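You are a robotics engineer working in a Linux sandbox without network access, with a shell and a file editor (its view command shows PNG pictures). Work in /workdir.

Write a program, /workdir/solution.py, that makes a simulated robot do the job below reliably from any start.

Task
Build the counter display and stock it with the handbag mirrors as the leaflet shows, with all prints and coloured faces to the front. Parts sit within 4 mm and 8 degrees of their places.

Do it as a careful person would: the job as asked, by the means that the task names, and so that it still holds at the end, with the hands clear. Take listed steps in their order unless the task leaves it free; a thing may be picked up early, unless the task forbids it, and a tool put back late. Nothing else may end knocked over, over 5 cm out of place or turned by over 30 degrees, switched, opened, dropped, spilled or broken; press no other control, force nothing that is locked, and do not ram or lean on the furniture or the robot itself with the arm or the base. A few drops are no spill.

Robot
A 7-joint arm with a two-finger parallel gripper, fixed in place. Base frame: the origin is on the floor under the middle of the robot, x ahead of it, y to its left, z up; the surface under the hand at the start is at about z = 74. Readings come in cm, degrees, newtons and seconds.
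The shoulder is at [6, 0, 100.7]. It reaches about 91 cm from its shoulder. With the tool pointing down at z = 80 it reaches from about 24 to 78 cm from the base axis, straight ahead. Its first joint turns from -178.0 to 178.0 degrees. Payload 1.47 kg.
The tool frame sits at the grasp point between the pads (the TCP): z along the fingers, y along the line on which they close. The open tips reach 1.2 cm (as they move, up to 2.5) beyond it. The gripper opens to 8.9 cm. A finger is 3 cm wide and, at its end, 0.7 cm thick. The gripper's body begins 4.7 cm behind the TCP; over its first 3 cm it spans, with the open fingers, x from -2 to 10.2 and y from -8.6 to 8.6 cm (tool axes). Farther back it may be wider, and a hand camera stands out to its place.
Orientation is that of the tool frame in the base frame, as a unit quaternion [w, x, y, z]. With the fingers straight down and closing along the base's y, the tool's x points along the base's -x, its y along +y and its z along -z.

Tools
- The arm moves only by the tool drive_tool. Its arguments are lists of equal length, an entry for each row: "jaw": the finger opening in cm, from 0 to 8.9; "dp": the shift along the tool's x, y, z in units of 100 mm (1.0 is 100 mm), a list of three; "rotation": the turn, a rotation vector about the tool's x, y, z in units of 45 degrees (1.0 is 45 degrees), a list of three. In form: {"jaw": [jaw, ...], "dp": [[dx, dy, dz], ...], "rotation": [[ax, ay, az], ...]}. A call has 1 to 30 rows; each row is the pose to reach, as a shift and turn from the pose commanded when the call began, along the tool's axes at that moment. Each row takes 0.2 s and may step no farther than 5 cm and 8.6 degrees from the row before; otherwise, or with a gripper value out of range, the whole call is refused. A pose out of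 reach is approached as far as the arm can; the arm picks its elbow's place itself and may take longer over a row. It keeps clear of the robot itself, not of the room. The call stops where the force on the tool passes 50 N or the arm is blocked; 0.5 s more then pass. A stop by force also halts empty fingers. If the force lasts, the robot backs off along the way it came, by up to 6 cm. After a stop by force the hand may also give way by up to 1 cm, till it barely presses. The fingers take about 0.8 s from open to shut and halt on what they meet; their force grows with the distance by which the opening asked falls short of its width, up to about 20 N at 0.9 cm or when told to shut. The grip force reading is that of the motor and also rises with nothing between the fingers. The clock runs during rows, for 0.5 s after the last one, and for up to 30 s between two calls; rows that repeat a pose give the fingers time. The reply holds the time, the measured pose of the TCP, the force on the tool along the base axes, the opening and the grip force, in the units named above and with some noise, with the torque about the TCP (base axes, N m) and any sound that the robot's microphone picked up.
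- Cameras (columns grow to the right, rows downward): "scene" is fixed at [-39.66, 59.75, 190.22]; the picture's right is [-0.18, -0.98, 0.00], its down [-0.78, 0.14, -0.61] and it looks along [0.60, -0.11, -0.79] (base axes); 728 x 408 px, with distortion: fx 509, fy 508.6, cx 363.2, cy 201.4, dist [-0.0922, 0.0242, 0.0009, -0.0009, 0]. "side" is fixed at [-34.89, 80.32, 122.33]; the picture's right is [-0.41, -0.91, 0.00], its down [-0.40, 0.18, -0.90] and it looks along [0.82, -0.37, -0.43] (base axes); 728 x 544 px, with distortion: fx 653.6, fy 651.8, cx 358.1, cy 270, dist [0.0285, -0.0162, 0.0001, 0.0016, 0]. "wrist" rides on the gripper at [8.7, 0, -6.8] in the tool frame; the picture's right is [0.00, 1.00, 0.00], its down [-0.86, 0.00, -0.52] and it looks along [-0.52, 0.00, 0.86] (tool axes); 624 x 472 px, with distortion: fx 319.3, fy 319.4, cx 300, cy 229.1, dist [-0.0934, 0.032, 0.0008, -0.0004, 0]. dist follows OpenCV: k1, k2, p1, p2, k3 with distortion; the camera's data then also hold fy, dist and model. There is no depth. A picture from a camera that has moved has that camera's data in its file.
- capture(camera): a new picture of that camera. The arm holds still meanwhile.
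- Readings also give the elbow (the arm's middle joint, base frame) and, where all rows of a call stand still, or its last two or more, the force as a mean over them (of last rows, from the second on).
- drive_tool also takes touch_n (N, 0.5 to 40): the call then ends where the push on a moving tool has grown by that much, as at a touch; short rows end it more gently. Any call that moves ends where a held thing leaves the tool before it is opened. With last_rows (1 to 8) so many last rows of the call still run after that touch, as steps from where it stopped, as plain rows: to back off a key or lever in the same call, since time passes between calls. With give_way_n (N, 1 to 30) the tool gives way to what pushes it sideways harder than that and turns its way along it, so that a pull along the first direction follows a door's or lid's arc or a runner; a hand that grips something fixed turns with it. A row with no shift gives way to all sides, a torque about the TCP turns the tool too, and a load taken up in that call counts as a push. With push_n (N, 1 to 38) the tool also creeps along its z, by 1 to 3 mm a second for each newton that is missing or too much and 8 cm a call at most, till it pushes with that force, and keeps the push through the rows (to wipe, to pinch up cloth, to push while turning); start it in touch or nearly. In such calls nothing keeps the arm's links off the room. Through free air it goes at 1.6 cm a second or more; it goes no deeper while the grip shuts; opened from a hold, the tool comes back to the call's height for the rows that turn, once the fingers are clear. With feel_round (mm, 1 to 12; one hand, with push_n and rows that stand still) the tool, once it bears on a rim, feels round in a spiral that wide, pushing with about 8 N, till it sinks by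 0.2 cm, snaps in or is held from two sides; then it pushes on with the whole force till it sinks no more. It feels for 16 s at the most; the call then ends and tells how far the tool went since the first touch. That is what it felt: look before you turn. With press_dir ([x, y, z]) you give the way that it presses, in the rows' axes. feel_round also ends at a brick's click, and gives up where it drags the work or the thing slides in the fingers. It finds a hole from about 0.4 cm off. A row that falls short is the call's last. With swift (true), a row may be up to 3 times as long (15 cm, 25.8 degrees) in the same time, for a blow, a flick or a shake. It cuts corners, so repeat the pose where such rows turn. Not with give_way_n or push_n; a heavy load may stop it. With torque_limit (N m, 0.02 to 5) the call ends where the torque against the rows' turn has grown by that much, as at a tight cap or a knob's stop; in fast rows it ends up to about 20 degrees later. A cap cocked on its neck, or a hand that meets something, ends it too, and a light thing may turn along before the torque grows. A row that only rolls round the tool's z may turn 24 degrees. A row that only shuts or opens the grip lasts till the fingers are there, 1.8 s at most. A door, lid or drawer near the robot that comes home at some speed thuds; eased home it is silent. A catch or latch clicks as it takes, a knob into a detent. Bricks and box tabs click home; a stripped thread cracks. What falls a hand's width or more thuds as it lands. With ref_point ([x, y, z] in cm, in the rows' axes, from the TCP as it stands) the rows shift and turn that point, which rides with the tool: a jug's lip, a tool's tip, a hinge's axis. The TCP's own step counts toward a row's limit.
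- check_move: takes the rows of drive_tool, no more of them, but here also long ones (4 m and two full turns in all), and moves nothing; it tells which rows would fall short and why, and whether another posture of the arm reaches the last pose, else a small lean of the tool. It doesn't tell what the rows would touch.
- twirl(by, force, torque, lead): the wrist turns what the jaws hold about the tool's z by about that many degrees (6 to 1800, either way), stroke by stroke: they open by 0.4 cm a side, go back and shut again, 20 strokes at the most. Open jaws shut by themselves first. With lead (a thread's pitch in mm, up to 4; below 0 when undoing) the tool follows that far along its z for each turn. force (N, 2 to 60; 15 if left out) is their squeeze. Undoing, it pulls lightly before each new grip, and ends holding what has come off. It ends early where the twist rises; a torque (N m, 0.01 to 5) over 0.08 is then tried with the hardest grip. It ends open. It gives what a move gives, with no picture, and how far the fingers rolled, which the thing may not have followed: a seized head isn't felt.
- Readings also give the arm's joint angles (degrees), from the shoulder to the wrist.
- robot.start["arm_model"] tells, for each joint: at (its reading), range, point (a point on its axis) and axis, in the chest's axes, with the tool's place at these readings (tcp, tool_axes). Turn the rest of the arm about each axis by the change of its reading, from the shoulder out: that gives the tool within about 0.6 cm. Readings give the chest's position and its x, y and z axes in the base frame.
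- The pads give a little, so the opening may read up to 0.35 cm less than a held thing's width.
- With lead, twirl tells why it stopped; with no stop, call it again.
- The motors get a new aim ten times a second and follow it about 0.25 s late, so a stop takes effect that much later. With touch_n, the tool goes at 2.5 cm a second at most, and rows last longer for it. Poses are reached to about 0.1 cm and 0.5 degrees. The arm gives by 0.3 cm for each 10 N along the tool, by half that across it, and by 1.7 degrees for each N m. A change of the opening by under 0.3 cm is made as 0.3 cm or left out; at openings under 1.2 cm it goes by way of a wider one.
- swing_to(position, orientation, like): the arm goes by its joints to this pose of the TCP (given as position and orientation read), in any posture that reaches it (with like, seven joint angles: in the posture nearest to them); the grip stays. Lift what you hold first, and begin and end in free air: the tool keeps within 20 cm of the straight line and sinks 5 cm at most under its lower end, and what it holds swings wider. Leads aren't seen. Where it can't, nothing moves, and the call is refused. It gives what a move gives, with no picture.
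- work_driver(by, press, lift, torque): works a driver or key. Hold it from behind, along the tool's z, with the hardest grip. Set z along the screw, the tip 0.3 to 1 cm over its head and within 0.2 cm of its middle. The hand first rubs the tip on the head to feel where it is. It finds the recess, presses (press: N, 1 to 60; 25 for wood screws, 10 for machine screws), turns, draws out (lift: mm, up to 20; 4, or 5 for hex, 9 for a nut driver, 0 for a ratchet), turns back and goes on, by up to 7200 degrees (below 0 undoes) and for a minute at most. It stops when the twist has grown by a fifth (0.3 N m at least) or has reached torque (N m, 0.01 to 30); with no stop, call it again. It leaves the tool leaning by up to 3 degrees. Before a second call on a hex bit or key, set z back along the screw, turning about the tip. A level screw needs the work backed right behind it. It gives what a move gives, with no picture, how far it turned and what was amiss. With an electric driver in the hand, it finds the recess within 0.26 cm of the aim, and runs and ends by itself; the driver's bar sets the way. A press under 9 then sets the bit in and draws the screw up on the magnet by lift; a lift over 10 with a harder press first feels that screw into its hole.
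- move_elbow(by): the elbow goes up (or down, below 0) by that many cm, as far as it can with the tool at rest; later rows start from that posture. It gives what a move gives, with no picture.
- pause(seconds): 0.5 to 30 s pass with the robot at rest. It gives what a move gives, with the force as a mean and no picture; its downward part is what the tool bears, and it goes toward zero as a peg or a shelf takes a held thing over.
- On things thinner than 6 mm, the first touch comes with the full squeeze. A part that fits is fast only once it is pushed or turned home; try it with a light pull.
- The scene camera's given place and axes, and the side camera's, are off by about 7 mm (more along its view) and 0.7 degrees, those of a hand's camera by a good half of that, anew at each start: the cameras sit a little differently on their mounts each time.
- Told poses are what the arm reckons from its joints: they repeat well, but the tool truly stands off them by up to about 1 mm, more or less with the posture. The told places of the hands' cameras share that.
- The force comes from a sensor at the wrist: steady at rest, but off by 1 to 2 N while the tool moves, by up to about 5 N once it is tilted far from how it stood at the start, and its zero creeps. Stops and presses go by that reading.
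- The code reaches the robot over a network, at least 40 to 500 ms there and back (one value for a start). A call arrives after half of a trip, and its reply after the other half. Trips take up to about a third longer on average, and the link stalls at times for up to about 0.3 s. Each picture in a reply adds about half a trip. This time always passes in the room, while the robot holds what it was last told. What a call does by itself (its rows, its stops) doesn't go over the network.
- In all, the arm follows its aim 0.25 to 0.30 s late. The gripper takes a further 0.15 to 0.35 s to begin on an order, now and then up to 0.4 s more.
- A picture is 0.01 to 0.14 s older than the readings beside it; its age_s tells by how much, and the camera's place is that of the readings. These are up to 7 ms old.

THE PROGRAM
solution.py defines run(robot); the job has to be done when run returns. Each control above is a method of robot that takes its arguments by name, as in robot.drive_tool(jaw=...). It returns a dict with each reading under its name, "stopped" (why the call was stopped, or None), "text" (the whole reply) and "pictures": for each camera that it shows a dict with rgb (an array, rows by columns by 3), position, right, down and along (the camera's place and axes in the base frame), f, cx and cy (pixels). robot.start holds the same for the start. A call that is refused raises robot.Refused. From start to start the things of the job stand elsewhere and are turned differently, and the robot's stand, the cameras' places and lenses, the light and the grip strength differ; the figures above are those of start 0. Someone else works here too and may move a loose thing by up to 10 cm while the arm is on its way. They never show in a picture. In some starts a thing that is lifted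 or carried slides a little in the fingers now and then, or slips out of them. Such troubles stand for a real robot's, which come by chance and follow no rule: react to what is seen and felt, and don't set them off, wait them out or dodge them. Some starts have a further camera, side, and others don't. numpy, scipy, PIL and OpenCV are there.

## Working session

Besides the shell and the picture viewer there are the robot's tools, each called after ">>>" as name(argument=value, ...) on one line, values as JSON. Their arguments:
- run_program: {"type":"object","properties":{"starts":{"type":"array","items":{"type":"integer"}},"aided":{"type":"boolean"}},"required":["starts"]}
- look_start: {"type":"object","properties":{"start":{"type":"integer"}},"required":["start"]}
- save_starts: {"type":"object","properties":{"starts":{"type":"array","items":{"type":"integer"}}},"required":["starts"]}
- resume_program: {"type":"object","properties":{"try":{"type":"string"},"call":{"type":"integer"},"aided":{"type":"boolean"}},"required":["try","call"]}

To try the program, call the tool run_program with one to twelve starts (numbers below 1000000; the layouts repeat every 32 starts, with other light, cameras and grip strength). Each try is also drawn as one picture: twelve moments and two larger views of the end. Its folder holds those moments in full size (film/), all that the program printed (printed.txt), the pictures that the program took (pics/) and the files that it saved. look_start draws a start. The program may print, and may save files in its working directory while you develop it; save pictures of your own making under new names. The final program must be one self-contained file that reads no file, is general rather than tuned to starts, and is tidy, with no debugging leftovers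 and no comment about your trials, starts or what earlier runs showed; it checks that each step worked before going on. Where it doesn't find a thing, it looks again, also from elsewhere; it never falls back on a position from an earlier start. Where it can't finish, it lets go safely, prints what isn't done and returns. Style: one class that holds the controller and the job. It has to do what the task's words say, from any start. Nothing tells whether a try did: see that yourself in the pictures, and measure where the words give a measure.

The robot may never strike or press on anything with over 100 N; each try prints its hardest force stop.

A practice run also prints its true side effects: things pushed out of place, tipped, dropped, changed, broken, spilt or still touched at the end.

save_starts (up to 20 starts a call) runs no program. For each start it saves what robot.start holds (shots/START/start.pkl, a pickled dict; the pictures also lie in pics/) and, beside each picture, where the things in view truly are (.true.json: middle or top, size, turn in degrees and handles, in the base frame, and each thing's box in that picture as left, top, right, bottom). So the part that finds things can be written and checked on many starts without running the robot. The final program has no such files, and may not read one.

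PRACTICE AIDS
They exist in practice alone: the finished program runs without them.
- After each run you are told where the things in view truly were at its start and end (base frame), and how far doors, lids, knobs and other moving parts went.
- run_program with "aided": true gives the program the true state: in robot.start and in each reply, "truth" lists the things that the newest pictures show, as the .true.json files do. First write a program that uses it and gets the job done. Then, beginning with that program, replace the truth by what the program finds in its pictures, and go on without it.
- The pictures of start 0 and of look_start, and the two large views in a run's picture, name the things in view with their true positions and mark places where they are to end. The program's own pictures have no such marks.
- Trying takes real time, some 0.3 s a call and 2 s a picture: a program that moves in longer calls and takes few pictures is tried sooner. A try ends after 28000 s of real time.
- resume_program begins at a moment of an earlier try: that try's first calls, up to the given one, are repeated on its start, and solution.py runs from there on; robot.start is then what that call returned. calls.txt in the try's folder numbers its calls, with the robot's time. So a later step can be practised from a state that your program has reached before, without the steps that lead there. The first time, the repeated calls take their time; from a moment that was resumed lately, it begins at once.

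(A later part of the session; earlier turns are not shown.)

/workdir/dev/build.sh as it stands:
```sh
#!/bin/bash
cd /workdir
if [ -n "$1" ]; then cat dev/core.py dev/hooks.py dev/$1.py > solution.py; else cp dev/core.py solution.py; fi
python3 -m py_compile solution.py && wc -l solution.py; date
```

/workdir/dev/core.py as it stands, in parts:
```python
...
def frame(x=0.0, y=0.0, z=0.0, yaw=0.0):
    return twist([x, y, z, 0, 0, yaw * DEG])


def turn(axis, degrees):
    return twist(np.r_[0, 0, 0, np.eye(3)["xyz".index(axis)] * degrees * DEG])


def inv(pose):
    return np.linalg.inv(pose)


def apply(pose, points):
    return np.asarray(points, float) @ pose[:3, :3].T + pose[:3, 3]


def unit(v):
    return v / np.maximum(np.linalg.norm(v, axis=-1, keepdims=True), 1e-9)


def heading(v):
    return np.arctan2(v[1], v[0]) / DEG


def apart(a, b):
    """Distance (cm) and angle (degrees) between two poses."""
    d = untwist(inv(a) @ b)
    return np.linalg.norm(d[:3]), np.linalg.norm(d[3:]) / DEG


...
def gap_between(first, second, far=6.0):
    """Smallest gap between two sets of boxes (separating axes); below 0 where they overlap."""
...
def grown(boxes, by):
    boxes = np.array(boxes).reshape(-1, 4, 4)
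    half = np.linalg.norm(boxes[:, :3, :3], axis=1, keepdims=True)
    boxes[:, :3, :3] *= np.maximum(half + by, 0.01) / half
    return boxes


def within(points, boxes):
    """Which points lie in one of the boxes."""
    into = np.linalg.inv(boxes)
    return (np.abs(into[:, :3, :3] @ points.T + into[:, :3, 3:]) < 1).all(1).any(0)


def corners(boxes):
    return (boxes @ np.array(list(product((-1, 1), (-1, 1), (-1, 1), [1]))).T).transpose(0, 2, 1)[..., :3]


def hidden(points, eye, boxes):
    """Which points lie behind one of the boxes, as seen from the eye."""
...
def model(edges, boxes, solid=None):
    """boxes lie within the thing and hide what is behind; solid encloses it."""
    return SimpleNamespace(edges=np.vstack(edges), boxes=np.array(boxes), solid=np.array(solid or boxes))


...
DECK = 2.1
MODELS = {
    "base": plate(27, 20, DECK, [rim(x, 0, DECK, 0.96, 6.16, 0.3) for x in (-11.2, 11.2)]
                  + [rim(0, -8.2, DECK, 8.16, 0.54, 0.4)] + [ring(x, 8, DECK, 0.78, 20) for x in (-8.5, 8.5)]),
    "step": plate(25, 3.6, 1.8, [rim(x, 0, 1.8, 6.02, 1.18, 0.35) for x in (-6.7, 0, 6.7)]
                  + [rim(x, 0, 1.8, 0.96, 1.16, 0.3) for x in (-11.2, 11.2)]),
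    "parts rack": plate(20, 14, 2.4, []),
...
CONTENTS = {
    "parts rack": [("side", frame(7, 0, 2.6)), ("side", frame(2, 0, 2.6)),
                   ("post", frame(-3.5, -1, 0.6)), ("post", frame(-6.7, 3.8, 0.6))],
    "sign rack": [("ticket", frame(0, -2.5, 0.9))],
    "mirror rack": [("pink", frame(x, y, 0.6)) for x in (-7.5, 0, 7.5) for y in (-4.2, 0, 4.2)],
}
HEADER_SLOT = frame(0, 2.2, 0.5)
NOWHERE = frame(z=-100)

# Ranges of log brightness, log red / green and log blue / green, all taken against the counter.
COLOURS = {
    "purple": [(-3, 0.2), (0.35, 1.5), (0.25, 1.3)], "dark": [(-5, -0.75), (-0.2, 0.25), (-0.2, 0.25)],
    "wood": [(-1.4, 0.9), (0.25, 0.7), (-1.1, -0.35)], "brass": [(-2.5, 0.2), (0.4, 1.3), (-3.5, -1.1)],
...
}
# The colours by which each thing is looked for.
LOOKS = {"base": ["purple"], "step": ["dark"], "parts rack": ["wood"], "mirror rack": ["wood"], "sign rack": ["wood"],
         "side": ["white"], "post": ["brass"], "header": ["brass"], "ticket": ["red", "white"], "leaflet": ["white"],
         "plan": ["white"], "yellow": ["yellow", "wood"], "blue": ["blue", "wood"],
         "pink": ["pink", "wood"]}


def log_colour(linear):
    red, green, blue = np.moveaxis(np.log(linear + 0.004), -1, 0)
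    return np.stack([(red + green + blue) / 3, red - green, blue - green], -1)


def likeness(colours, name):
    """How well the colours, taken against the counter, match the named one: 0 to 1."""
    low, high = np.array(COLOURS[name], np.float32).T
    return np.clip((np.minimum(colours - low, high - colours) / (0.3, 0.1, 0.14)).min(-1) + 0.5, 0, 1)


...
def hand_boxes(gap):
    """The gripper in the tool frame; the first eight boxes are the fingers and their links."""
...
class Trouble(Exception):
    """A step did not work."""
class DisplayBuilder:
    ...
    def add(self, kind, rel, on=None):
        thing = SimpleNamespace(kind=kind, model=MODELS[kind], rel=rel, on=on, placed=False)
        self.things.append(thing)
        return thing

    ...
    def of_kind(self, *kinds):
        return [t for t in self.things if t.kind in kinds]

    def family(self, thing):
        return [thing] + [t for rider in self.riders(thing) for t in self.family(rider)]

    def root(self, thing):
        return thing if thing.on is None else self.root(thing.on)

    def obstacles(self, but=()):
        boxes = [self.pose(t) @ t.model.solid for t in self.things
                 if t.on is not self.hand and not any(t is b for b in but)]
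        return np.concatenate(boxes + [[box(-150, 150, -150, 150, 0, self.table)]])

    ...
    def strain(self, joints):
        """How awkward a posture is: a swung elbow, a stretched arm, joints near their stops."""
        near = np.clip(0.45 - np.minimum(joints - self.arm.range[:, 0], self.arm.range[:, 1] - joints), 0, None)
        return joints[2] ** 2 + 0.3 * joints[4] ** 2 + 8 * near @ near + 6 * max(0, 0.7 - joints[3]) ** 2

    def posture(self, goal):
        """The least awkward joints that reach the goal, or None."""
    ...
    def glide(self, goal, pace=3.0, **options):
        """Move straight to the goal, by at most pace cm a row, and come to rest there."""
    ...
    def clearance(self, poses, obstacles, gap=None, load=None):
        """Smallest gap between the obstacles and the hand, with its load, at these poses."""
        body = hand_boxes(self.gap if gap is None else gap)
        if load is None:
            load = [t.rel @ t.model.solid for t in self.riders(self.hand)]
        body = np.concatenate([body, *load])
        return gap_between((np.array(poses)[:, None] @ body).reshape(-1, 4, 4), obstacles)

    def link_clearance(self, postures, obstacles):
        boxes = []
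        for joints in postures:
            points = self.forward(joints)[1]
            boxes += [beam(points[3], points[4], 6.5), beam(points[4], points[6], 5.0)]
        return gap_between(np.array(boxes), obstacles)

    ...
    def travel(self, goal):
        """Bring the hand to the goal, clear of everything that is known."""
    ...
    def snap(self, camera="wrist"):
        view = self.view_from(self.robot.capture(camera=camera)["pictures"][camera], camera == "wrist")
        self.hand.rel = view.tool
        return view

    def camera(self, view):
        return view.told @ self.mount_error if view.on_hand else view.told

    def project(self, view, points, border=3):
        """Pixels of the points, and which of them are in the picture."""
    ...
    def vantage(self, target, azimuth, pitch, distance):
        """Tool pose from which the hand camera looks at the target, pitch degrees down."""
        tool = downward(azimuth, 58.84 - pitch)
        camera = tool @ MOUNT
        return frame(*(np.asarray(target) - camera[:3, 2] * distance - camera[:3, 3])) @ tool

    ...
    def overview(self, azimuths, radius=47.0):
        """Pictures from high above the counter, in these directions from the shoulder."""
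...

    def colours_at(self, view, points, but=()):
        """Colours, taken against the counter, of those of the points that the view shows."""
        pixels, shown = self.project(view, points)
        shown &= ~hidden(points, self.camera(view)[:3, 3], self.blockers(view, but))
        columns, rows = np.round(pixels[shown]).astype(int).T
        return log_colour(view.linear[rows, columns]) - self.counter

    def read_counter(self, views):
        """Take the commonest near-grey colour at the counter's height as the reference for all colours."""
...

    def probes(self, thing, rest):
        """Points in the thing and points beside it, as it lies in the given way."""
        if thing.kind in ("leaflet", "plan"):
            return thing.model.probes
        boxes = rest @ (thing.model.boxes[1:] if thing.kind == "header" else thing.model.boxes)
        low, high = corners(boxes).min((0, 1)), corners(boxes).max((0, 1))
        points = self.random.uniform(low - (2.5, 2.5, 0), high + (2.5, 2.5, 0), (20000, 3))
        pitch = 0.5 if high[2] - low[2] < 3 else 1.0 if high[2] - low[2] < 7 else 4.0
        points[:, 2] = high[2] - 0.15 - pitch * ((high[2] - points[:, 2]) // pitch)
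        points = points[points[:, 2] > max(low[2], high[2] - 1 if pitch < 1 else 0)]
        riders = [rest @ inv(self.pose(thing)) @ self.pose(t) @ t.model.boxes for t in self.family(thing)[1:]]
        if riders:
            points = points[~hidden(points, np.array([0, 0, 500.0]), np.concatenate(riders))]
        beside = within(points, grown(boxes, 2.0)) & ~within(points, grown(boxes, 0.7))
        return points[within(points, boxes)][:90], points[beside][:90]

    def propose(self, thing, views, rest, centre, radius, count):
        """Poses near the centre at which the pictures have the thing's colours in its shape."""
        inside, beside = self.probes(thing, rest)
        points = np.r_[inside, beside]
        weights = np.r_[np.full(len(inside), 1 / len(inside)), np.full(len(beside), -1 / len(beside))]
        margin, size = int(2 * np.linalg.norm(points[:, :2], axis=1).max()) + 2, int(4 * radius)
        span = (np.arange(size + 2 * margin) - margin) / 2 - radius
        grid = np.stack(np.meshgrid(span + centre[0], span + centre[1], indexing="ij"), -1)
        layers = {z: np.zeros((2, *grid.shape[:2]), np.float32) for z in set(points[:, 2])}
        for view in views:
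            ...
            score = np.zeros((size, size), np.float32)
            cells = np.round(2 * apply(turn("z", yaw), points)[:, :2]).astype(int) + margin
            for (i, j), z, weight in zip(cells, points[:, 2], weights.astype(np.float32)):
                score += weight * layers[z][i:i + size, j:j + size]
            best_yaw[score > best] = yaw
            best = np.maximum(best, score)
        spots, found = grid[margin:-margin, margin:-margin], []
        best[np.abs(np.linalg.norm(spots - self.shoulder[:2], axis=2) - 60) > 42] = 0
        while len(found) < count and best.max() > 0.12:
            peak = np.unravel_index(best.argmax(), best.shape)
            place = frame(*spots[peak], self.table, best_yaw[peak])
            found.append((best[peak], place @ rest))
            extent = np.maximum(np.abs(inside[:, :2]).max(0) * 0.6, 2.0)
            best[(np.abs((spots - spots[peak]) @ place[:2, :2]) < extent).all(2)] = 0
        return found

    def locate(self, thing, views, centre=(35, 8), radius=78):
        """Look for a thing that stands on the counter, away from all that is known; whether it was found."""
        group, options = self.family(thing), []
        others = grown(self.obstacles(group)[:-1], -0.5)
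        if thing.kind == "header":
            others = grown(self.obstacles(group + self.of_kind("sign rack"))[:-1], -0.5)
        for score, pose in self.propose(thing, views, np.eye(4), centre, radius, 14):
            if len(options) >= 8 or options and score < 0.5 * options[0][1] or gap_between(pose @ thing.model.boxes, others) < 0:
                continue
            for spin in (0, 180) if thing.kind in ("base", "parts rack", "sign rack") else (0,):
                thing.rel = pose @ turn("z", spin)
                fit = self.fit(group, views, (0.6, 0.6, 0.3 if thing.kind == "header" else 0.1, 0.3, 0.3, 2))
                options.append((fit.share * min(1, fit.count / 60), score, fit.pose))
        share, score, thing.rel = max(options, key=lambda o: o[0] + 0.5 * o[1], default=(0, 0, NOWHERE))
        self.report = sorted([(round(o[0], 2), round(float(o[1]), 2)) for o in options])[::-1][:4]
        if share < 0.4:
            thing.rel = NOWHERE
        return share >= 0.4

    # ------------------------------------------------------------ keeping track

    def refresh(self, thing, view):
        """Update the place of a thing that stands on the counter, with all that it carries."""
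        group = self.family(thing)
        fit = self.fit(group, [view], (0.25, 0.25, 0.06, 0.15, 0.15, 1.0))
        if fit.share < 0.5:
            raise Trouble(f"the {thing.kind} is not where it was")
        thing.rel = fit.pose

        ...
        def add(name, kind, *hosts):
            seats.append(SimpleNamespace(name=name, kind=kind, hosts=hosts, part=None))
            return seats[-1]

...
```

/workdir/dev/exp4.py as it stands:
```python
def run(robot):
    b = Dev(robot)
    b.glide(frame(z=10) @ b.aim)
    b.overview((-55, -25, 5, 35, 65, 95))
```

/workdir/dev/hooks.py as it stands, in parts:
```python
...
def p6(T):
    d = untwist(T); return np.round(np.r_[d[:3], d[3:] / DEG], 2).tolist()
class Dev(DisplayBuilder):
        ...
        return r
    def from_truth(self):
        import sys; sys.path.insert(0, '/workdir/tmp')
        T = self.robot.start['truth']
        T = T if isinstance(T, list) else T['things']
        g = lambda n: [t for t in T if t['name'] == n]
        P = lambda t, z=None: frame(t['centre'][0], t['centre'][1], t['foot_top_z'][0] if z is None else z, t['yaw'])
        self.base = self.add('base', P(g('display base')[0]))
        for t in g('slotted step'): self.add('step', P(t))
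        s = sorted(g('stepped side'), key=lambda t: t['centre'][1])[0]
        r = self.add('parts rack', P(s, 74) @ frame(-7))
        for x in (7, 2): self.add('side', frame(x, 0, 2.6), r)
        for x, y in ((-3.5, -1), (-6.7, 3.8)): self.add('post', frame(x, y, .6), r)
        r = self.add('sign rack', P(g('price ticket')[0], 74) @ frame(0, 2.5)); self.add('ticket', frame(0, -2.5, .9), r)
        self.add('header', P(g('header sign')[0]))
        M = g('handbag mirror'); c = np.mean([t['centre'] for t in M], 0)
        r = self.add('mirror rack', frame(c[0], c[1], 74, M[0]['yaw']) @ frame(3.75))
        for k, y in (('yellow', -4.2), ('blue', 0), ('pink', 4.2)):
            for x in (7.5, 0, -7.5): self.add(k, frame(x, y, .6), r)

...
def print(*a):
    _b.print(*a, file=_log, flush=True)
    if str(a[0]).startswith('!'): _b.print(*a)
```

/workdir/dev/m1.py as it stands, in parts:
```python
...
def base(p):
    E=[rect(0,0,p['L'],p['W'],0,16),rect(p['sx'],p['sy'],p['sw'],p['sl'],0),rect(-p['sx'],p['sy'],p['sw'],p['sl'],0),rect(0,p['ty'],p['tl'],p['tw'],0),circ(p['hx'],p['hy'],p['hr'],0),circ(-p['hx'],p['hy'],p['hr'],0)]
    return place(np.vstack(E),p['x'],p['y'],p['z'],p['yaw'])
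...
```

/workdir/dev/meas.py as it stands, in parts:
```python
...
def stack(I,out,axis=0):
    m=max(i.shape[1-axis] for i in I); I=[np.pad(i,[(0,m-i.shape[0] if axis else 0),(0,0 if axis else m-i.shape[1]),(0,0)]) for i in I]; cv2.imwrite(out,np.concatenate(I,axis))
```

View /workdir/tmp/b.png

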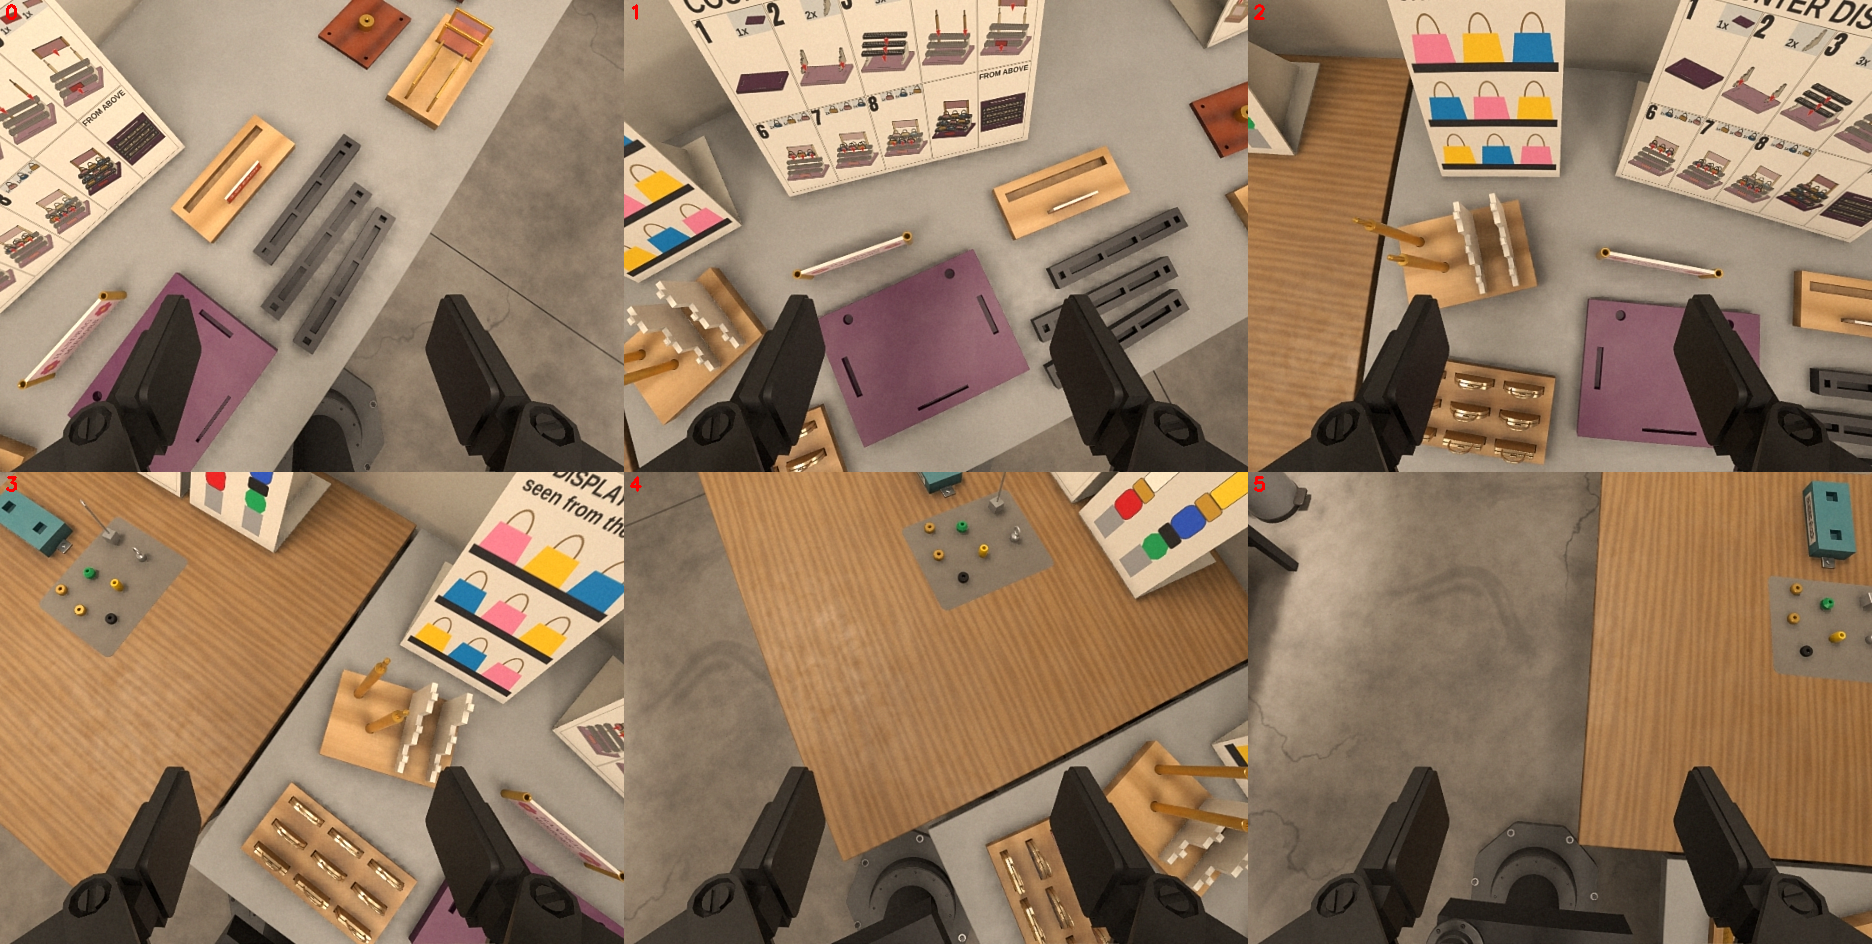

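View /workdir/tmp/a.png

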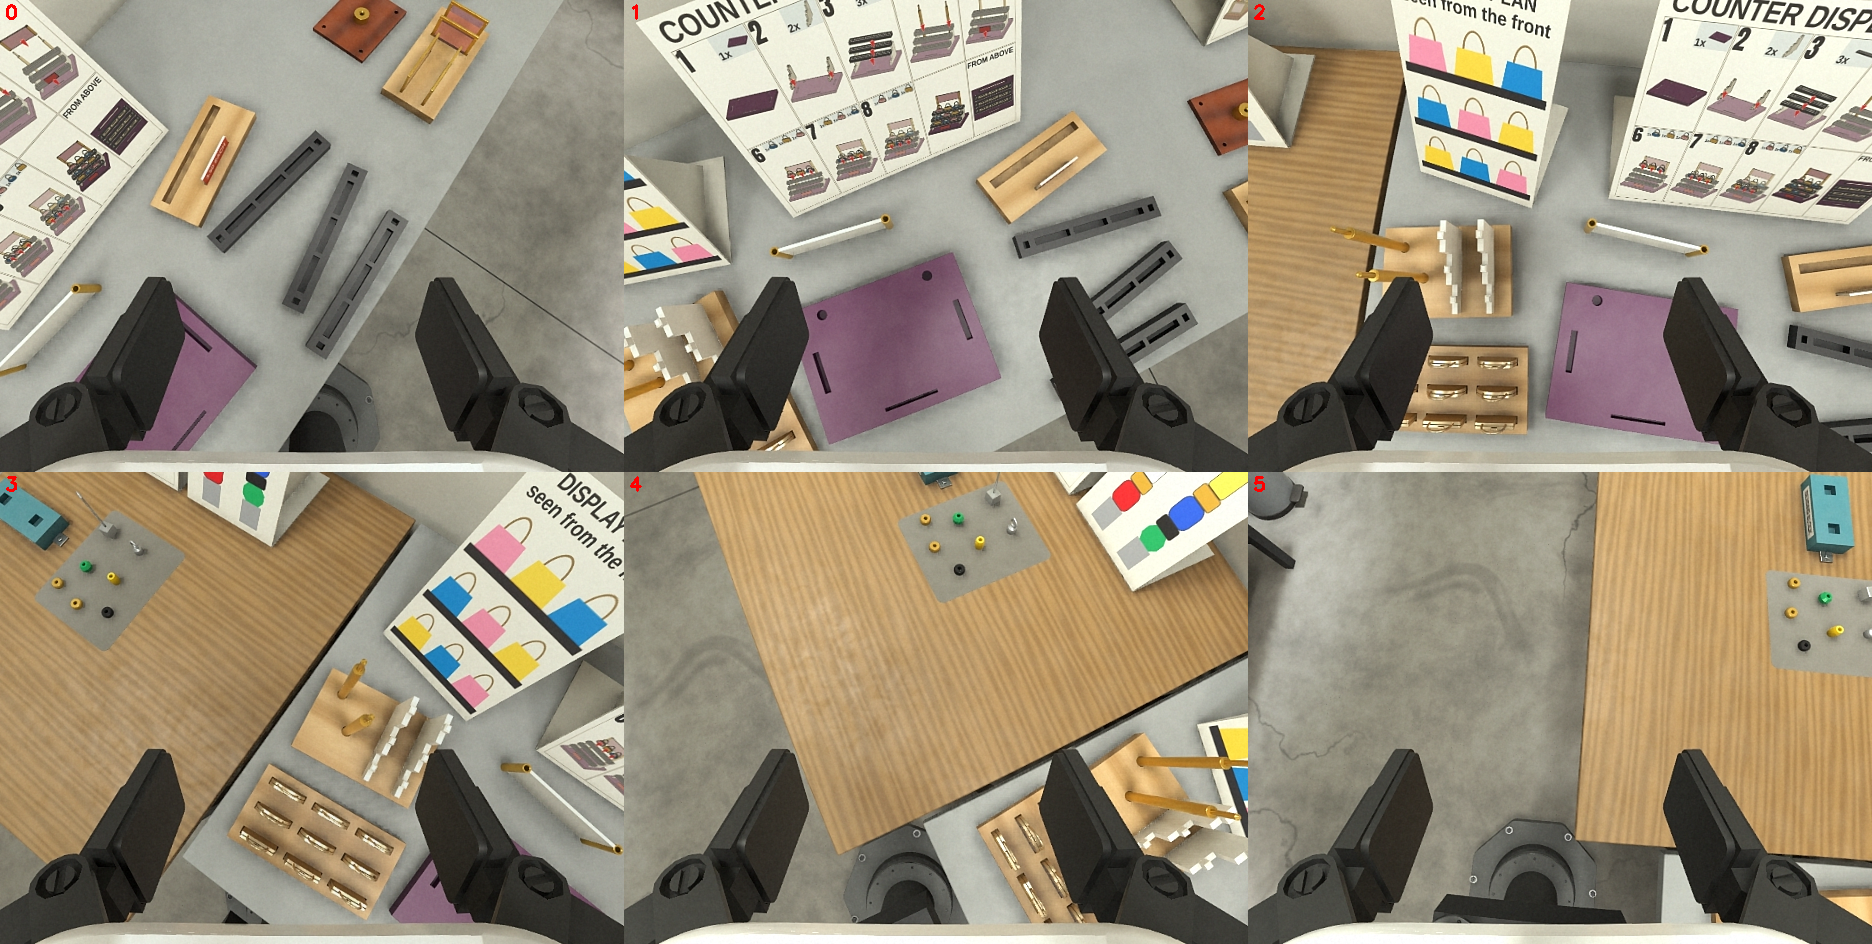

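```bash
cd /workdir/dev && python3 - <<'E'
s=open('core.py').read()
s=s.replace('''"side": ["white"], "post": ["brass"], "header": ["brass"], "ticket": ["red", "white"], "leaflet": ["white"],
         "plan": ["white"], "yellow": ["yellow", "wood"], "blue": ["blue", "wood"],
         "pink": ["pink", "wood"]}''','''"side": ["white"], "post": ["brass"], "header": ["brass", "white", "pink"], "ticket": ["red", "white"],
         "leaflet": ["white"], "plan": ["white"], "yellow": ["yellow", "wood"], "blue": ["blue", "wood"],
         "pink": ["pink", "wood"]}''')
s=s.replace('''boxes = rest @ (thing.model.boxes[1:] if thing.kind == "header" else thing.model.boxes)''','''boxes = rest @ thing.model.boxes''')
s=s.replace('''    def propose(self, thing, views, rest, centre, radius, count):
        """Poses near the centre at which the pictures have the thing's colours in its shape."""''','''    def propose(self, thing, views, rest, centre, radius, taken):
        """Poses near the centre, outside the taken boxes, at which the pictures have the thing's colours in its shape."""''')
s=s.replace('''        while len(found) < count and best.max() > 0.12:
            peak = np.unravel_index(best.argmax(), best.shape)
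            place = frame(*spots[peak], self.table, best_yaw[peak])
            found.append((best[peak], place @ rest))
''','''        while len(found) < 8 and best.max() > max(0.1, 0.5 * found[0][0] if found else 0):
            peak = np.unravel_index(best.argmax(), best.shape)
            place = frame(*spots[peak], self.table, best_yaw[peak])
            if gap_between(place @ rest @ thing.model.boxes, taken) > 0:
                found.append((best[peak], place @ rest))
''')
s=s.replace('''        for score, pose in self.propose(thing, views, np.eye(4), centre, radius, 14):
            if len(options) >= 8 or options and score < 0.5 * options[0][1] or gap_between(pose @ thing.model.boxes, others) < 0:
                continue
''','''        for score, pose in self.propose(thing, views, np.eye(4), centre, radius, others):
''')
open('core.py','w').write(s)
E
(python3 t_loc.py "(3,9,23,1,6)" > ../tmp/o1.txt &  python3 t_loc.py "(11,18,25,27,29)" > ../tmp/o2.txt; wait); cat ../tmp/o1.txt ../tmp/o2.txt
```

```text
3 cal 0.92 [-0.04 -0.22 -0.33  0.14 -0.28  0.49]
  base (0.3,-0) 0.54/0.89 0.45/0.89 0.28/0.56 | leaflet [68,-26,-102] 0.97/0.94 0.46/0.52 | plan [71,14,-88] 0.73/0.89 0.42/0.54 0.38/0.49
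  parts rack (0.5,-1) 0.84/0.63 0.31/0.61 0.31/0.61 | mirror rack (0.3,179) 0.76/0.81 0.32/0.53 0.3/0.62
  sign rack (0.5,-0) 0.96/0.93 0.67/0.93 0.6/0.53 | step (0.5,0) 0.94/0.77 0.92/0.88 0.91/0.77 | step (0.4,180) 0.94/0.77 0.92/0.76 0.63/0.54 | step (0.4,180) 0.91/0.76 0.63/0.51 0.27/0.47 | header (0.5,180) 0.88/0.57 0.55/0.38 0.32/0.39 22s
9 cal 0.94 [ 0.13  0.32  0.03 -0.37 -0.17 -0.07]
  base (0.0,-0) 0.64/0.91 0.44/0.91 0.22/0.52 | leaflet [67,-26,-91] 0.96/0.95 0.4/0.51 | plan [67,18,-105] 0.73/0.9 0.52/0.51 0.45/0.5
  parts rack (0.0,-0) 0.86/0.69 0.36/0.71 0.35/0.71 | mirror rack (0.0,-0) 0.84/0.82 0.34/0.69 0.34/0.6
  sign rack (0.0,0) 0.97/0.9 0.68/0.9 0.44/0.56 | step (0.0,0) 0.95/0.88 0.95/0.84 0.94/0.93 | step (0.0,180) 0.95/0.89 0.95/0.84 0.65/0.62 | step (0.0,180) 0.95/0.86 0.6/0.58 0.4/0.63 | header (0.1,-0) 0.87/0.39 0.59/0.45 0.48/0.47 29s
23 cal 0.95 [ 0.05  0.27 -0.04 -0.2   0.31 -0.44]
  base (0.4,-1) 0.55/0.93 0.43/0.93 0.24/0.51 | leaflet [70,-6,-97] 0.98/0.88 0.6/0.45 0.53/0.47 | plan [70,35,-83] 0.78/0.85 0.44/0.6 0.34/0.47
  parts rack (0.4,-0) 0.9/0.67 0.33/0.67 0.3/0.54 | mirror rack (0.4,0) 0.82/0.87 0.37/0.61 0.35/0.47
  sign rack (0.5,-0) 0.97/0.89 0.69/0.89 0.51/0.55 | step (0.3,-0) 0.94/0.9 0.9/0.76 0.88/0.9 | step (0.4,180) 0.89/0.78 0.88/0.92 0.67/0.57 | step (2.2,179) 0.77/0.78 0.72/0.49 0.67/0.6 | header (0.5,179) 0.81/0.32 0.53/0.33 0.43/0.33 39s
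1 cal 0.95 [-0.28  0.04  0.19  0.21 -0.02  0.76]
  base (0.4,-0) 0.55/0.91 0.39/0.91 0.18/0.49 | leaflet [66,53,-40] 0.98/0.91 0.73/0.59 0.53/0.49 | plan [31,75,-49] 0.76/0.83 0.47/0.46 0.41/0.45
  parts rack (0.5,-0) 0.86/0.69 0.34/0.7 0.34/0.69 | mirror rack (0.4,-0) 0.81/0.91 0.33/0.51 0.3/0.53
  sign rack (0.6,-1) 0.95/0.85 0.6/0.85 0.55/0.5 | step (0.5,-0) 0.91/0.96 0.89/0.94 0.87/0.89 | step (0.4,-0) 0.89/0.94 0.87/0.88 0.63/0.57 | step (0.4,-0) 0.87/0.87 0.65/0.58 0.44/0.58 | header MISSING (77.0,219) 0.42/0.26 0.38/0.38 0.35/0.28 46s
6 cal 0.94 [-0.01  0.07 -0.03 -0.37  0.22 -0.09]
  base (0.3,-0) 0.65/0.94 0.54/0.94 0.21/0.57 | leaflet [77,-19,-92] 0.98/0.92 0.6/0.49 | plan [74,23,-86] 0.77/0.87 0.4/0.47 0.38/0.46
  parts rack (0.3,0) 0.82/0.7 0.3/0.68 0.29/0.68 | mirror rack (0.2,180) 0.75/0.82 0.45/0.53 0.29/0.51
  sign rack (0.4,0) 0.96/0.86 0.62/0.86 0.59/0.51 | step (0.3,0) 0.91/0.89 0.87/0.91 0.87/0.91 | step (0.3,0) 0.87/0.93 0.87/0.9 0.63/0.65 | step (0.3,1) 0.87/0.9 0.66/0.55 0.6/0.58 | header (0.5,180) 0.8/0.43 0.41/0.33 0.35/0.37 50s
11 cal 0.95 [ 0.09 -0.13  0.15 -0.03  0.08 -0.3 ]
  base (0.0,0) 0.67/0.93 0.36/0.93 0.16/0.51 | leaflet [71,49,-47] 0.87/0.93 0.57/0.53 0.55/0.54 | plan [47,73,-31] 0.71/0.81 0.45/0.51 0.36/0.45
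  parts rack (0.1,0) 0.87/0.75 0.35/0.75 0.33/0.6 | mirror rack (0.1,180) 0.76/0.9 0.53/0.52 0.3/0.67
  sign rack (0.1,-0) 0.95/0.8 0.62/0.45 0.56/0.8 | step (0.1,-0) 0.92/0.92 0.91/0.85 0.91/0.79 | step (0.1,0) 0.91/0.86 0.91/0.79 0.63/0.65 | step (0.0,0) 0.91/0.78 0.61/0.58 0.54/0.5 | header MISSING (83.4,56) 0.33/0.61 0.28/0.41 0.26/0.63 28s
18 cal 0.95 [-0.08 -0.24  0.56 -0.18  0.14  0.32]
  base (0.3,-1) 0.5/0.92 0.39/0.92 0.17/0.52 | leaflet [71,40,-52] 0.87/0.9 0.54/0.46 0.51/0.48 | plan [39,72,-39] 0.67/0.84 0.5/0.53 0.46/0.52
  parts rack (0.3,-0) 0.82/0.69 0.29/0.69 0.29/0.67 | mirror rack (0.2,0) 0.79/0.85 0.51/0.47 0.5/0.53
  sign rack (0.5,-1) 0.8/0.69 0.64/0.69 0.55/0.54 | step (0.5,180) 0.89/0.93 0.89/0.91 0.88/0.92 | step (0.4,-1) 0.89/0.87 0.88/0.9 0.59/0.66 | step (0.3,180) 0.89/0.89 0.59/0.61 0.58/0.63 | header (0.5,179) 0.75/0.49 0.41/0.32 0.41/0.31 29s
25 cal 0.94 [ 0.01  0.22  0.49 -0.54  0.3  -0.35]
  base (0.2,0) 0.57/0.94 0.43/0.94 0.18/0.5 | leaflet [69,44,-49] 0.98/0.91 0.55/0.46 0.35/0.51 | plan [38,75,-62] 0.83/0.72 0.42/0.41 0.41/0.41
  parts rack (0.2,-0) 0.88/0.64 0.33/0.68 0.31/0.64 | mirror rack (0.2,180) 0.77/0.87 0.32/0.64 0.3/0.45
  sign rack (0.2,0) 0.94/0.86 0.63/0.86 0.54/0.5 | step (0.1,0) 0.92/0.85 0.89/0.91 0.89/0.7 | step (0.1,180) 0.92/0.83 0.89/0.74 0.62/0.5 | step (0.0,180) 0.89/0.78 0.52/0.55 0.51/0.57 | header (38.1,-1) 0.42/0.41 0.39/0.44 0.34/0.57 40s
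27 cal 0.93 [-0.01  0.03 -0.04 -0.28  0.    0.12]
  base (0.1,-0) 0.65/0.93 0.51/0.93 0.19/0.57 | leaflet [73,-7,-94] 0.94/0.88 0.52/0.53 0.46/0.48 | plan [75,33,-75] 0.57/0.86 0.5/0.43 0.46/0.54
  parts rack (0.2,-0) 0.83/0.62 0.3/0.62 0.27/0.67 | mirror rack (0.1,180) 0.69/0.87 0.45/0.54 0.33/0.56
  sign rack (0.1,-1) 0.93/0.87 0.45/0.87 0.44/0.58 | step (0.1,0) 0.81/0.81 0.81/0.77 0.79/0.84 | step (0.0,180) 0.81/0.82 0.81/0.76 0.49/0.59 | step (0.1,0) 0.81/0.75 0.53/0.53 0.53/0.52 | header (0.2,-0) 0.81/0.6 0.56/0.46 0.54/0.49 44s
29 cal 0.94 [ 0.14 -0.05  0.47  0.01 -0.3  -0.16]
  base (0.2,1) 0.58/0.92 0.34/0.92 0.16/0.56 | leaflet [64,47,-51] 0.76/0.88 0.5/0.49 0.49/0.48 | plan [32,76,-54] 0.71/0.8 0.31/0.47 0.3/0.45
  parts rack (0.3,0) 0.81/0.62 0.31/0.7 0.31/0.7 | mirror rack (0.3,180) 0.64/0.87 0.43/0.51 0.3/0.68
  sign rack (0.2,1) 0.84/0.88 0.52/0.88 0.5/0.57 | step (0.1,181) 0.89/0.89 0.89/0.88 0.85/0.6 | step (0.2,-0) 0.89/0.88 0.85/0.63 0.63/0.6 | step (0.0,-0) 0.85/0.59 0.23/0.42 0.21/0.43 | header (0.3,0) 0.75/0.58 0.54/0.29 0.41/0.37 52s
```

```bash
cd /workdir/dev && python3 - <<'E'
s=open('core.py').read()
a=s.index('    def probes(self, thing, rest):'); b=s.index('    # ------------------------------------------------------------ keeping track')
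s=s[:a]+'''    def cues(self, thing, rest):
        """For each colour of the thing, as it lies in the given way: points that have it and points that do not."""
        if thing.kind in ("leaflet", "plan"):
            return [("white", *thing.model.probes)]
        cues = []
        for colour, parts in LOOKS[thing.kind].items():
            boxes = rest @ thing.model.boxes[parts]
            low, high = corners(boxes).min((0, 1)), corners(boxes).max((0, 1))
            points = self.random.uniform(low - (2.5, 2.5, 0), high + (2.5, 2.5, 0), (20000, 3))
            layers = 1 if high[2] - low[2] < 3 or colour == "white" else 4
            points[:, 2] = high[2] - 0.15 - self.random.integers(layers, size=len(points)) * (high[2] - low[2]) / 5
            riders = [rest @ inv(self.pose(thing)) @ self.pose(t) @ t.model.boxes for t in self.family(thing)[1:]]
            if riders:
                points = points[~hidden(points, np.array([0, 0, 500.0]), np.concatenate(riders))]
            beside = within(points, grown(boxes, 2.0)) & ~within(points, grown(boxes, 0.7))
            cues.append((colour, points[within(points, boxes)][:90], points[beside][:90]))
        return cues

    def colour_map(self, views, colour, grid, heights):
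        """For each height over the counter, how much of the colour the views show above the grid's points."""
        sums = {z: np.zeros((2, *grid.shape[:2]), np.float32) for z in heights}
        coarse, index = grid[::4, ::4], np.dstack(np.indices(grid.shape[:2], np.float32)[::-1] / 4)
        for view in views:
            match = likeness(log_colour(view.linear) - self.counter, colour)
            image = np.dstack([match, np.ones(match.shape)]).astype(np.float32)
            for outline in self.project(view, corners(view.tool @ grown(hand_boxes(view.gap)[:10], 0.2)))[0]:
                cv2.fillConvexPoly(image, cv2.convexHull(outline.astype(np.int32)), (0, 0))
            for z, total in sums.items():
                pixels = self.project(view, np.dstack([coarse, np.full(coarse.shape[:2], self.table + z)]))[0]
                pixels = cv2.remap(pixels.astype(np.float32), index, None, cv2.INTER_LINEAR, borderMode=cv2.BORDER_REPLICATE)
                total += np.moveaxis(cv2.remap(image, pixels, None, cv2.INTER_LINEAR), 2, 0)
        return {z: match / (seen + 0.1) for z, (match, seen) in sums.items()}

    def propose(self, thing, views, rest, centre, radius, taken):
        """Poses near the centre, outside the taken boxes, at which the pictures have the thing's colours in its shape."""
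        cues = self.cues(thing, rest)
        points = np.vstack([group for cue in cues for group in cue[1:]])
        margin, size = int(2 * np.linalg.norm(points[:, :2], axis=1).max()) + 2, int(4 * radius)
        span = (np.arange(size + 2 * margin) - margin) / 2 - radius
        grid = np.stack(np.meshgrid(span + centre[0], span + centre[1], indexing="ij"), -1)
        probes = []
        for colour, inside, beside in cues:
            maps = self.colour_map(views, colour, grid, {*inside[:, 2], *beside[:, 2]})
            probes += [(maps[p[2]], sign / len(group) / len(cues)) for sign, group in ((1, inside), (-1, beside)) for p in group]
        best, best_yaw = np.zeros((2, size, size), np.float32)
        for yaw in range(0, 360, 5):
            score = np.zeros((size, size), np.float32)
            cells = np.round(2 * apply(turn("z", yaw), points)[:, :2]).astype(int) + margin
            for (i, j), (layer, weight) in zip(cells, probes):
                score += weight * layer[i:i + size, j:j + size]
            best_yaw[score > best] = yaw
            best = np.maximum(best, score)
        spots, found = grid[margin:-margin, margin:-margin], []
        best[np.abs(np.linalg.norm(spots - self.shoulder[:2], axis=2) - 60) > 42] = 0
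        extent = np.maximum(np.abs(cues[0][1][:, :2]).max(0) * 0.6, 2.0)
        while len(found) < 8 and best.max() > max(0.1, 0.6 * found[0][0] if found else 0):
            peak = np.unravel_index(best.argmax(), best.shape)
            place = frame(*spots[peak], self.table, best_yaw[peak])
            if gap_between(place @ rest @ thing.model.boxes, taken) > 0:
                found.append((best[peak], place @ rest))
            best[(np.abs((spots - spots[peak]) @ place[:2, :2]) < extent).all(2)] = 0
        return found

    def locate(self, thing, views, centre=(35, 8), radius=78):
        """Look for a thing that stands on the counter, away from all that is known; whether it was found."""
        group, options = self.family(thing), []
        others = grown(self.obstacles(group + self.of_kind("sign rack") * (thing.kind == "header"))[:-1], -0.5)
        spread = (1.5 if thing.kind == "step" else 0.6, 0.6, 0.3 if thing.kind == "header" else 0.1, 0.3, 0.3, 2)
        for score, pose in self.propose(thing, views, np.eye(4), centre, radius, others):
            for spin in (0, 180) if thing.kind in ("base", "parts rack", "sign rack") else (0,):
                thing.rel = pose @ turn("z", spin)
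                fit = self.fit(group, views, spread)
                options.append((fit.share * min(1, fit.count / 60), score, fit.pose))
        share, score, thing.rel = max(options, key=lambda o: o[0] + 0.5 * o[1], default=(0, 0, NOWHERE))
        self.report = sorted([(round(o[0], 2), round(float(o[1]), 2)) for o in options])[::-1][:4]
        if share < 0.4:
            thing.rel = NOWHERE
        return share >= 0.4

'''+s[b:]
a=s.index('# The colours by which each thing'); b=s.index('def log_colour')
s=s[:a]+'''# The colours by which each thing is looked for, and which of its boxes have them.
WHOLE = slice(None)
LOOKS = {"base": {"purple": WHOLE}, "step": {"dark": WHOLE}, "side": {"white": WHOLE}, "post": {"brass": WHOLE},
         "header": {"white": slice(1), "brass": slice(1, 3)}, "ticket": {"white": WHOLE},
         **{rack: {"wood": WHOLE} for rack in CONTENTS}}


'''+s[b:]
open('core.py','w').write(s)
E
(python3 t_loc.py "(3,9,23,1,6)" > ../tmp/o1.txt &  python3 t_loc.py "(11,18,25,27,29)" > ../tmp/o2.txt; wait); cat ../tmp/o1.txt ../tmp/o2.txt | grep "sign rack"
```

```text
  sign rack (0.5,-0) 0.96/0.9 0.67/0.9 0.6/0.56 | step (0.5,-0) 0.94/0.78 0.92/0.9 0.91/0.8 | step (0.4,180) 0.94/0.75 0.91/0.78 0.63/0.54 | step (0.4,180) 0.91/0.78 0.17/0.52 | header (0.5,-0) 0.88/0.42 0.47/0.3 0.45/0.27 31s
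  sign rack (0.0,0) 0.97/0.92 0.68/0.92 0.44/0.62 | step (0.0,180) 0.95/0.9 0.95/0.86 0.94/0.94 | step (0.0,-0) 0.95/0.9 0.95/0.86 0.65/0.6 | step (0.0,180) 0.95/0.84 0.6/0.58 0.5/0.62 | header (0.1,180) 0.88/0.46 0.59/0.35 0.58/0.37 26s
  sign rack (0.5,-0) 0.97/0.89 0.69/0.89 0.52/0.6 | step (0.3,-0) 0.94/0.89 0.91/0.75 0.88/0.89 | step (0.4,180) 0.91/0.75 0.88/0.91 0.73/0.62 | step (0.3,-1) 0.91/0.72 0.77/0.49 0.73/0.54 | header (0.5,-1) 0.81/0.38 0.7/0.29 0.59/0.38 30s
  sign rack (0.6,-1) 0.95/0.85 0.6/0.85 0.54/0.55 | step (0.5,180) 0.91/0.94 0.89/0.92 0.87/0.87 | step (0.4,180) 0.89/0.94 0.87/0.87 0.71/0.63 | step (0.4,180) 0.87/0.88 0.65/0.56 0.44/0.57 | header (0.6,180) 0.71/0.63 31s
  sign rack (0.4,0) 0.96/0.84 0.62/0.84 0.61/0.62 | step (0.3,0) 0.91/0.86 0.87/0.92 0.87/0.87 | step (0.3,180) 0.87/0.92 0.87/0.87 0.66/0.55 | step (0.3,181) 0.87/0.91 0.66/0.59 0.61/0.62 | header (0.5,0) 0.8/0.5 0.44/0.32 0.41/0.31 30s
  sign rack (0.1,-0) 0.95/0.84 0.56/0.84 0.32/0.51 | step (0.1,180) 0.92/0.93 0.91/0.84 0.91/0.77 | step (0.1,180) 0.91/0.86 0.91/0.81 0.63/0.58 | step (0.0,0) 0.91/0.79 0.6/0.48 0.24/0.54 | header (0.1,0) 0.77/0.58 0.35/0.38 0.33/0.42 27s
  sign rack (0.5,-1) 0.8/0.71 0.64/0.71 0.55/0.58 | step (0.5,180) 0.9/0.94 0.89/0.9 0.88/0.92 | step (0.4,-1) 0.89/0.87 0.88/0.91 0.59/0.63 | step (0.3,0) 0.89/0.89 0.59/0.63 0.59/0.62 | header (0.5,-1) 0.75/0.6 0.22/0.4 26s
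  sign rack (0.2,0) 0.94/0.87 0.64/0.87 0.56/0.53 | step (0.1,180) 0.91/0.84 0.89/0.89 0.89/0.7 | step (0.1,180) 0.89/0.92 0.89/0.76 0.65/0.61 | step (0.0,0) 0.89/0.71 0.52/0.49 0.51/0.49 | header (0.2,-0) 0.82/0.5 31s
  sign rack (0.1,-1) 0.93/0.88 0.45/0.88 0.45/0.58 | step (0.0,180) 0.81/0.81 0.81/0.77 0.79/0.82 | step (0.1,0) 0.81/0.77 0.79/0.84 0.21/0.51 | step (0.1,0) 0.81/0.76 0.53/0.55 0.52/0.56 | header (0.2,-0) 0.81/0.53 0.55/0.37 0.46/0.35 35s
  sign rack (0.2,1) 0.82/0.93 0.51/0.93 | step (0.2,180) 0.89/0.9 0.89/0.88 0.85/0.67 | step (0.1,1) 0.89/0.9 0.85/0.59 0.56/0.64 | step (0.0,-0) 0.85/0.57 0.23/0.4 0.2/0.5 | header (0.3,180) 0.75/0.46 0.37/0.29 0.3/0.32 31s
```

```bash
cd /workdir/dev && python3 - <<'E'
s=open('core.py').read()
s=s.replace('''    def colours_at(self, view, points, but=()):''','''    def look_at(self, target, azimuth, pitch, distance):
        """A picture of the target from as near to the wished side as the arm can safely come; or None."""
        obstacles = self.obstacles()
        for swing, steeper, farther in sorted(product((0, 20, -20, 45, -45), (0, 12, 25), (0, 6, 13)),
                                              key=lambda c: abs(c[0]) + 1.5 * c[1] + 3 * c[2]):
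            tool = self.vantage(target, azimuth + swing, min(pitch + steeper, 100), distance + farther)
            if np.linalg.norm((tool[:3, 3] - self.shoulder)[:2]) < 68 and self.clearance([tool], obstacles) > 3.5:
                joints = self.posture(tool)
                if joints is not None and self.strain(joints) < 3 and self.link_clearance([joints], obstacles) > 3:
                    self.travel(tool)
                    return self.snap()
        return None

    def colours_at(self, view, points, but=()):''')
s=s.replace('''    # ------------------------------------------------------------ keeping track
''','''    def calibrate(self):
        """Measure the base, the counter's height and the hand camera's place from pictures all round the base."""
        middle = apply(self.pose(self.base), [0, 0, DECK])
        views = [self.look_at(middle, heading(middle - self.shoulder) + swing, pitch, 26)
                 for swing, pitch in ((-110, 60), (-170, 55), (100, 80), (30, 55))]
        views = [view for view in views if view is not None]
        self.base.rel = self.fit([self.base], views, (0.4, 0.4, 0.3, 0.1, 0.1, 1), calibrate=True).pose
        fit = max((self.fit([self.base], views, (0.05, 0.05, 0.05, 0.1, 0.1, 0.2), start=self.base.rel @ turn("z", spin))
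                   for spin in (0, 180)), key=lambda f: f.share)
        self.base.rel = fit.pose
        fit = self.fit([self.base], views, (0.1, 0.1, 0.2, 0.1, 0.1, 0.3), calibrate=True)
        if fit.share < 0.6:
            raise Trouble("the base cannot be measured")
        self.base.rel, self.table = fit.pose, fit.pose[2, 3]

    def read_front(self, part, views):
        """Turn the part's model the way it faces and give a mirror its colour; whether the views show that."""
        for spin in (0, 180):
            pose = self.pose(part) @ turn("z", spin)
            facing = [v for v in views if unit(self.camera(v)[:3, 3] - pose[:3, 3]) @ pose[:3, 1] < -0.2]
            colours = np.vstack([self.colours_at(v, apply(pose, FRONTS[part.kind]), [part]) for v in facing] + [np.zeros((0, 3))])
            if len(colours) < 12:
                continue
            self.stats(part, spin, colours)
            if part.kind in MIRRORS:
                share, kind = max((likeness(colours, name).mean(), name) for name in MIRRORS)
                if share < 0.5:
                    continue
                part.kind, part.model = kind, MODELS[kind]
            elif colours[:, 1].mean() < 0.22:
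                spin += 180
            part.rel = part.rel @ turn("z", spin)
            return True
        return False

    def read_fronts(self, parts):
        """Look at the parts from either side till it is clear which way each of them faces."""
        target = np.mean([apply(self.pose(part), [0, 0, 2.5]) for part in parts], 0)
        normal = self.pose(parts[0])[:3, 1]
        azimuth = heading(normal * np.sign(normal @ (target - self.shoulder)))
        views = []
        for spin, pitch in ((0, 55), (180, 55), (30, 45), (150, 65)):
            view = self.look_at(target, azimuth + spin, pitch, 26)
            if view is not None:
                self.refresh(self.root(parts[0]), view)
                views.append(view)
                parts = [part for part in parts if not self.read_front(part, views)]
            if not parts:
                return
        raise Trouble(f"the front of a {parts[0].kind} is not to be seen")

    def survey(self):
        """Find everything that the job needs, and the cards that stand in the way."""
        self.glide(frame(z=10) @ self.aim)
        views = self.overview(range(-55, 96, 30))
        self.read_counter(views)
        for kind in ("base", "leaflet", "plan", "parts rack", "mirror rack", "sign rack", "step", "step", "step", "header"):
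            thing = self.add(kind, NOWHERE)
            for part, rel in CONTENTS.get(kind, ()):
                self.add(part, rel, thing)
            if not self.locate(thing, views):
                raise Trouble(f"no {kind}")
            if kind == "base":
                self.base = thing
                thing.rel = self.fit([thing], views, (0.5, 0.5, 0.05, 0.1, 0.1, 1), calibrate=True).pose
        self.calibrate()
        for thing in self.things:
            if thing.on is None and thing is not self.base:
                thing.rel = self.fit(self.family(thing), views, (0.3, 0.3, 0.1, 0.2, 0.2, 0.7)).pose
        header, rack = self.of_kind("header")[0], self.of_kind("sign rack")[0]
        if apart(self.pose(header), self.pose(rack) @ HEADER_SLOT)[0] < 1.2:
            header.on, header.rel = rack, HEADER_SLOT
        for parts in (self.of_kind("ticket"), [header], self.of_kind(*MIRRORS)):
            self.read_fronts(parts)

    # ------------------------------------------------------------ keeping track
''')
s=s.replace('''HEADER_SLOT = frame(0, 2.2, 0.5)
''','''HEADER_SLOT = frame(0, 2.2, 0.5)
MIRRORS = ("yellow", "blue", "pink")
# Spots on the printed or coloured front.
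FRONTS = {kind: np.array(list(product(np.linspace(-x, x, 9), [-y], np.linspace(*heights, 4)))) for kind, x, y, heights in (
    ("ticket", 3.2, 0.19, (1.4, 2.7)), ("header", 6.5, 0.25, (2, 4.8)), *((kind, 1.6, 0.5, (1.5, 2.6)) for kind in MIRRORS))}
''')
open('core.py','w').write(s)
h=open('hooks.py').read()
h=h.replace('''    def from_truth(self):''','''    def stats(self, part, spin, c):
        print('     stats', part.kind, spin, len(c), np.round(c.mean(0), 2), np.round(c.std(0), 2), [round(float(likeness(c, n).mean()), 2) for n in MIRRORS])
    def locate(self, thing, views, *a, **k):
        self.quiet = 1; t0 = time.time(); r = super().locate(thing, views, *a, **k); self.quiet = 0
        print('  locate', thing.kind, r, p6(thing.rel), self.report, f'{time.time()-t0:.1f}s'); return r
    def from_truth(self):''')
open('hooks.py','w').write(h)
open('exp5.py','w').write('''def run(robot):
    b = Dev(robot)
    try: b.survey()
    except Trouble as e: print('! trouble', e)
    print('! mount', p6(b.mount_error), 'table', round(b.table, 2), 't', b.last['t'], [t.kind[0] for t in b.of_kind(*MIRRORS)])
    pickle.dump([(t.kind, b.pose(t)) for t in b.things], open('survey.pkl', 'wb'))
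''')
E
./build.sh exp5
```

```text
1227 solution.py
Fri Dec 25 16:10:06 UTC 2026
```

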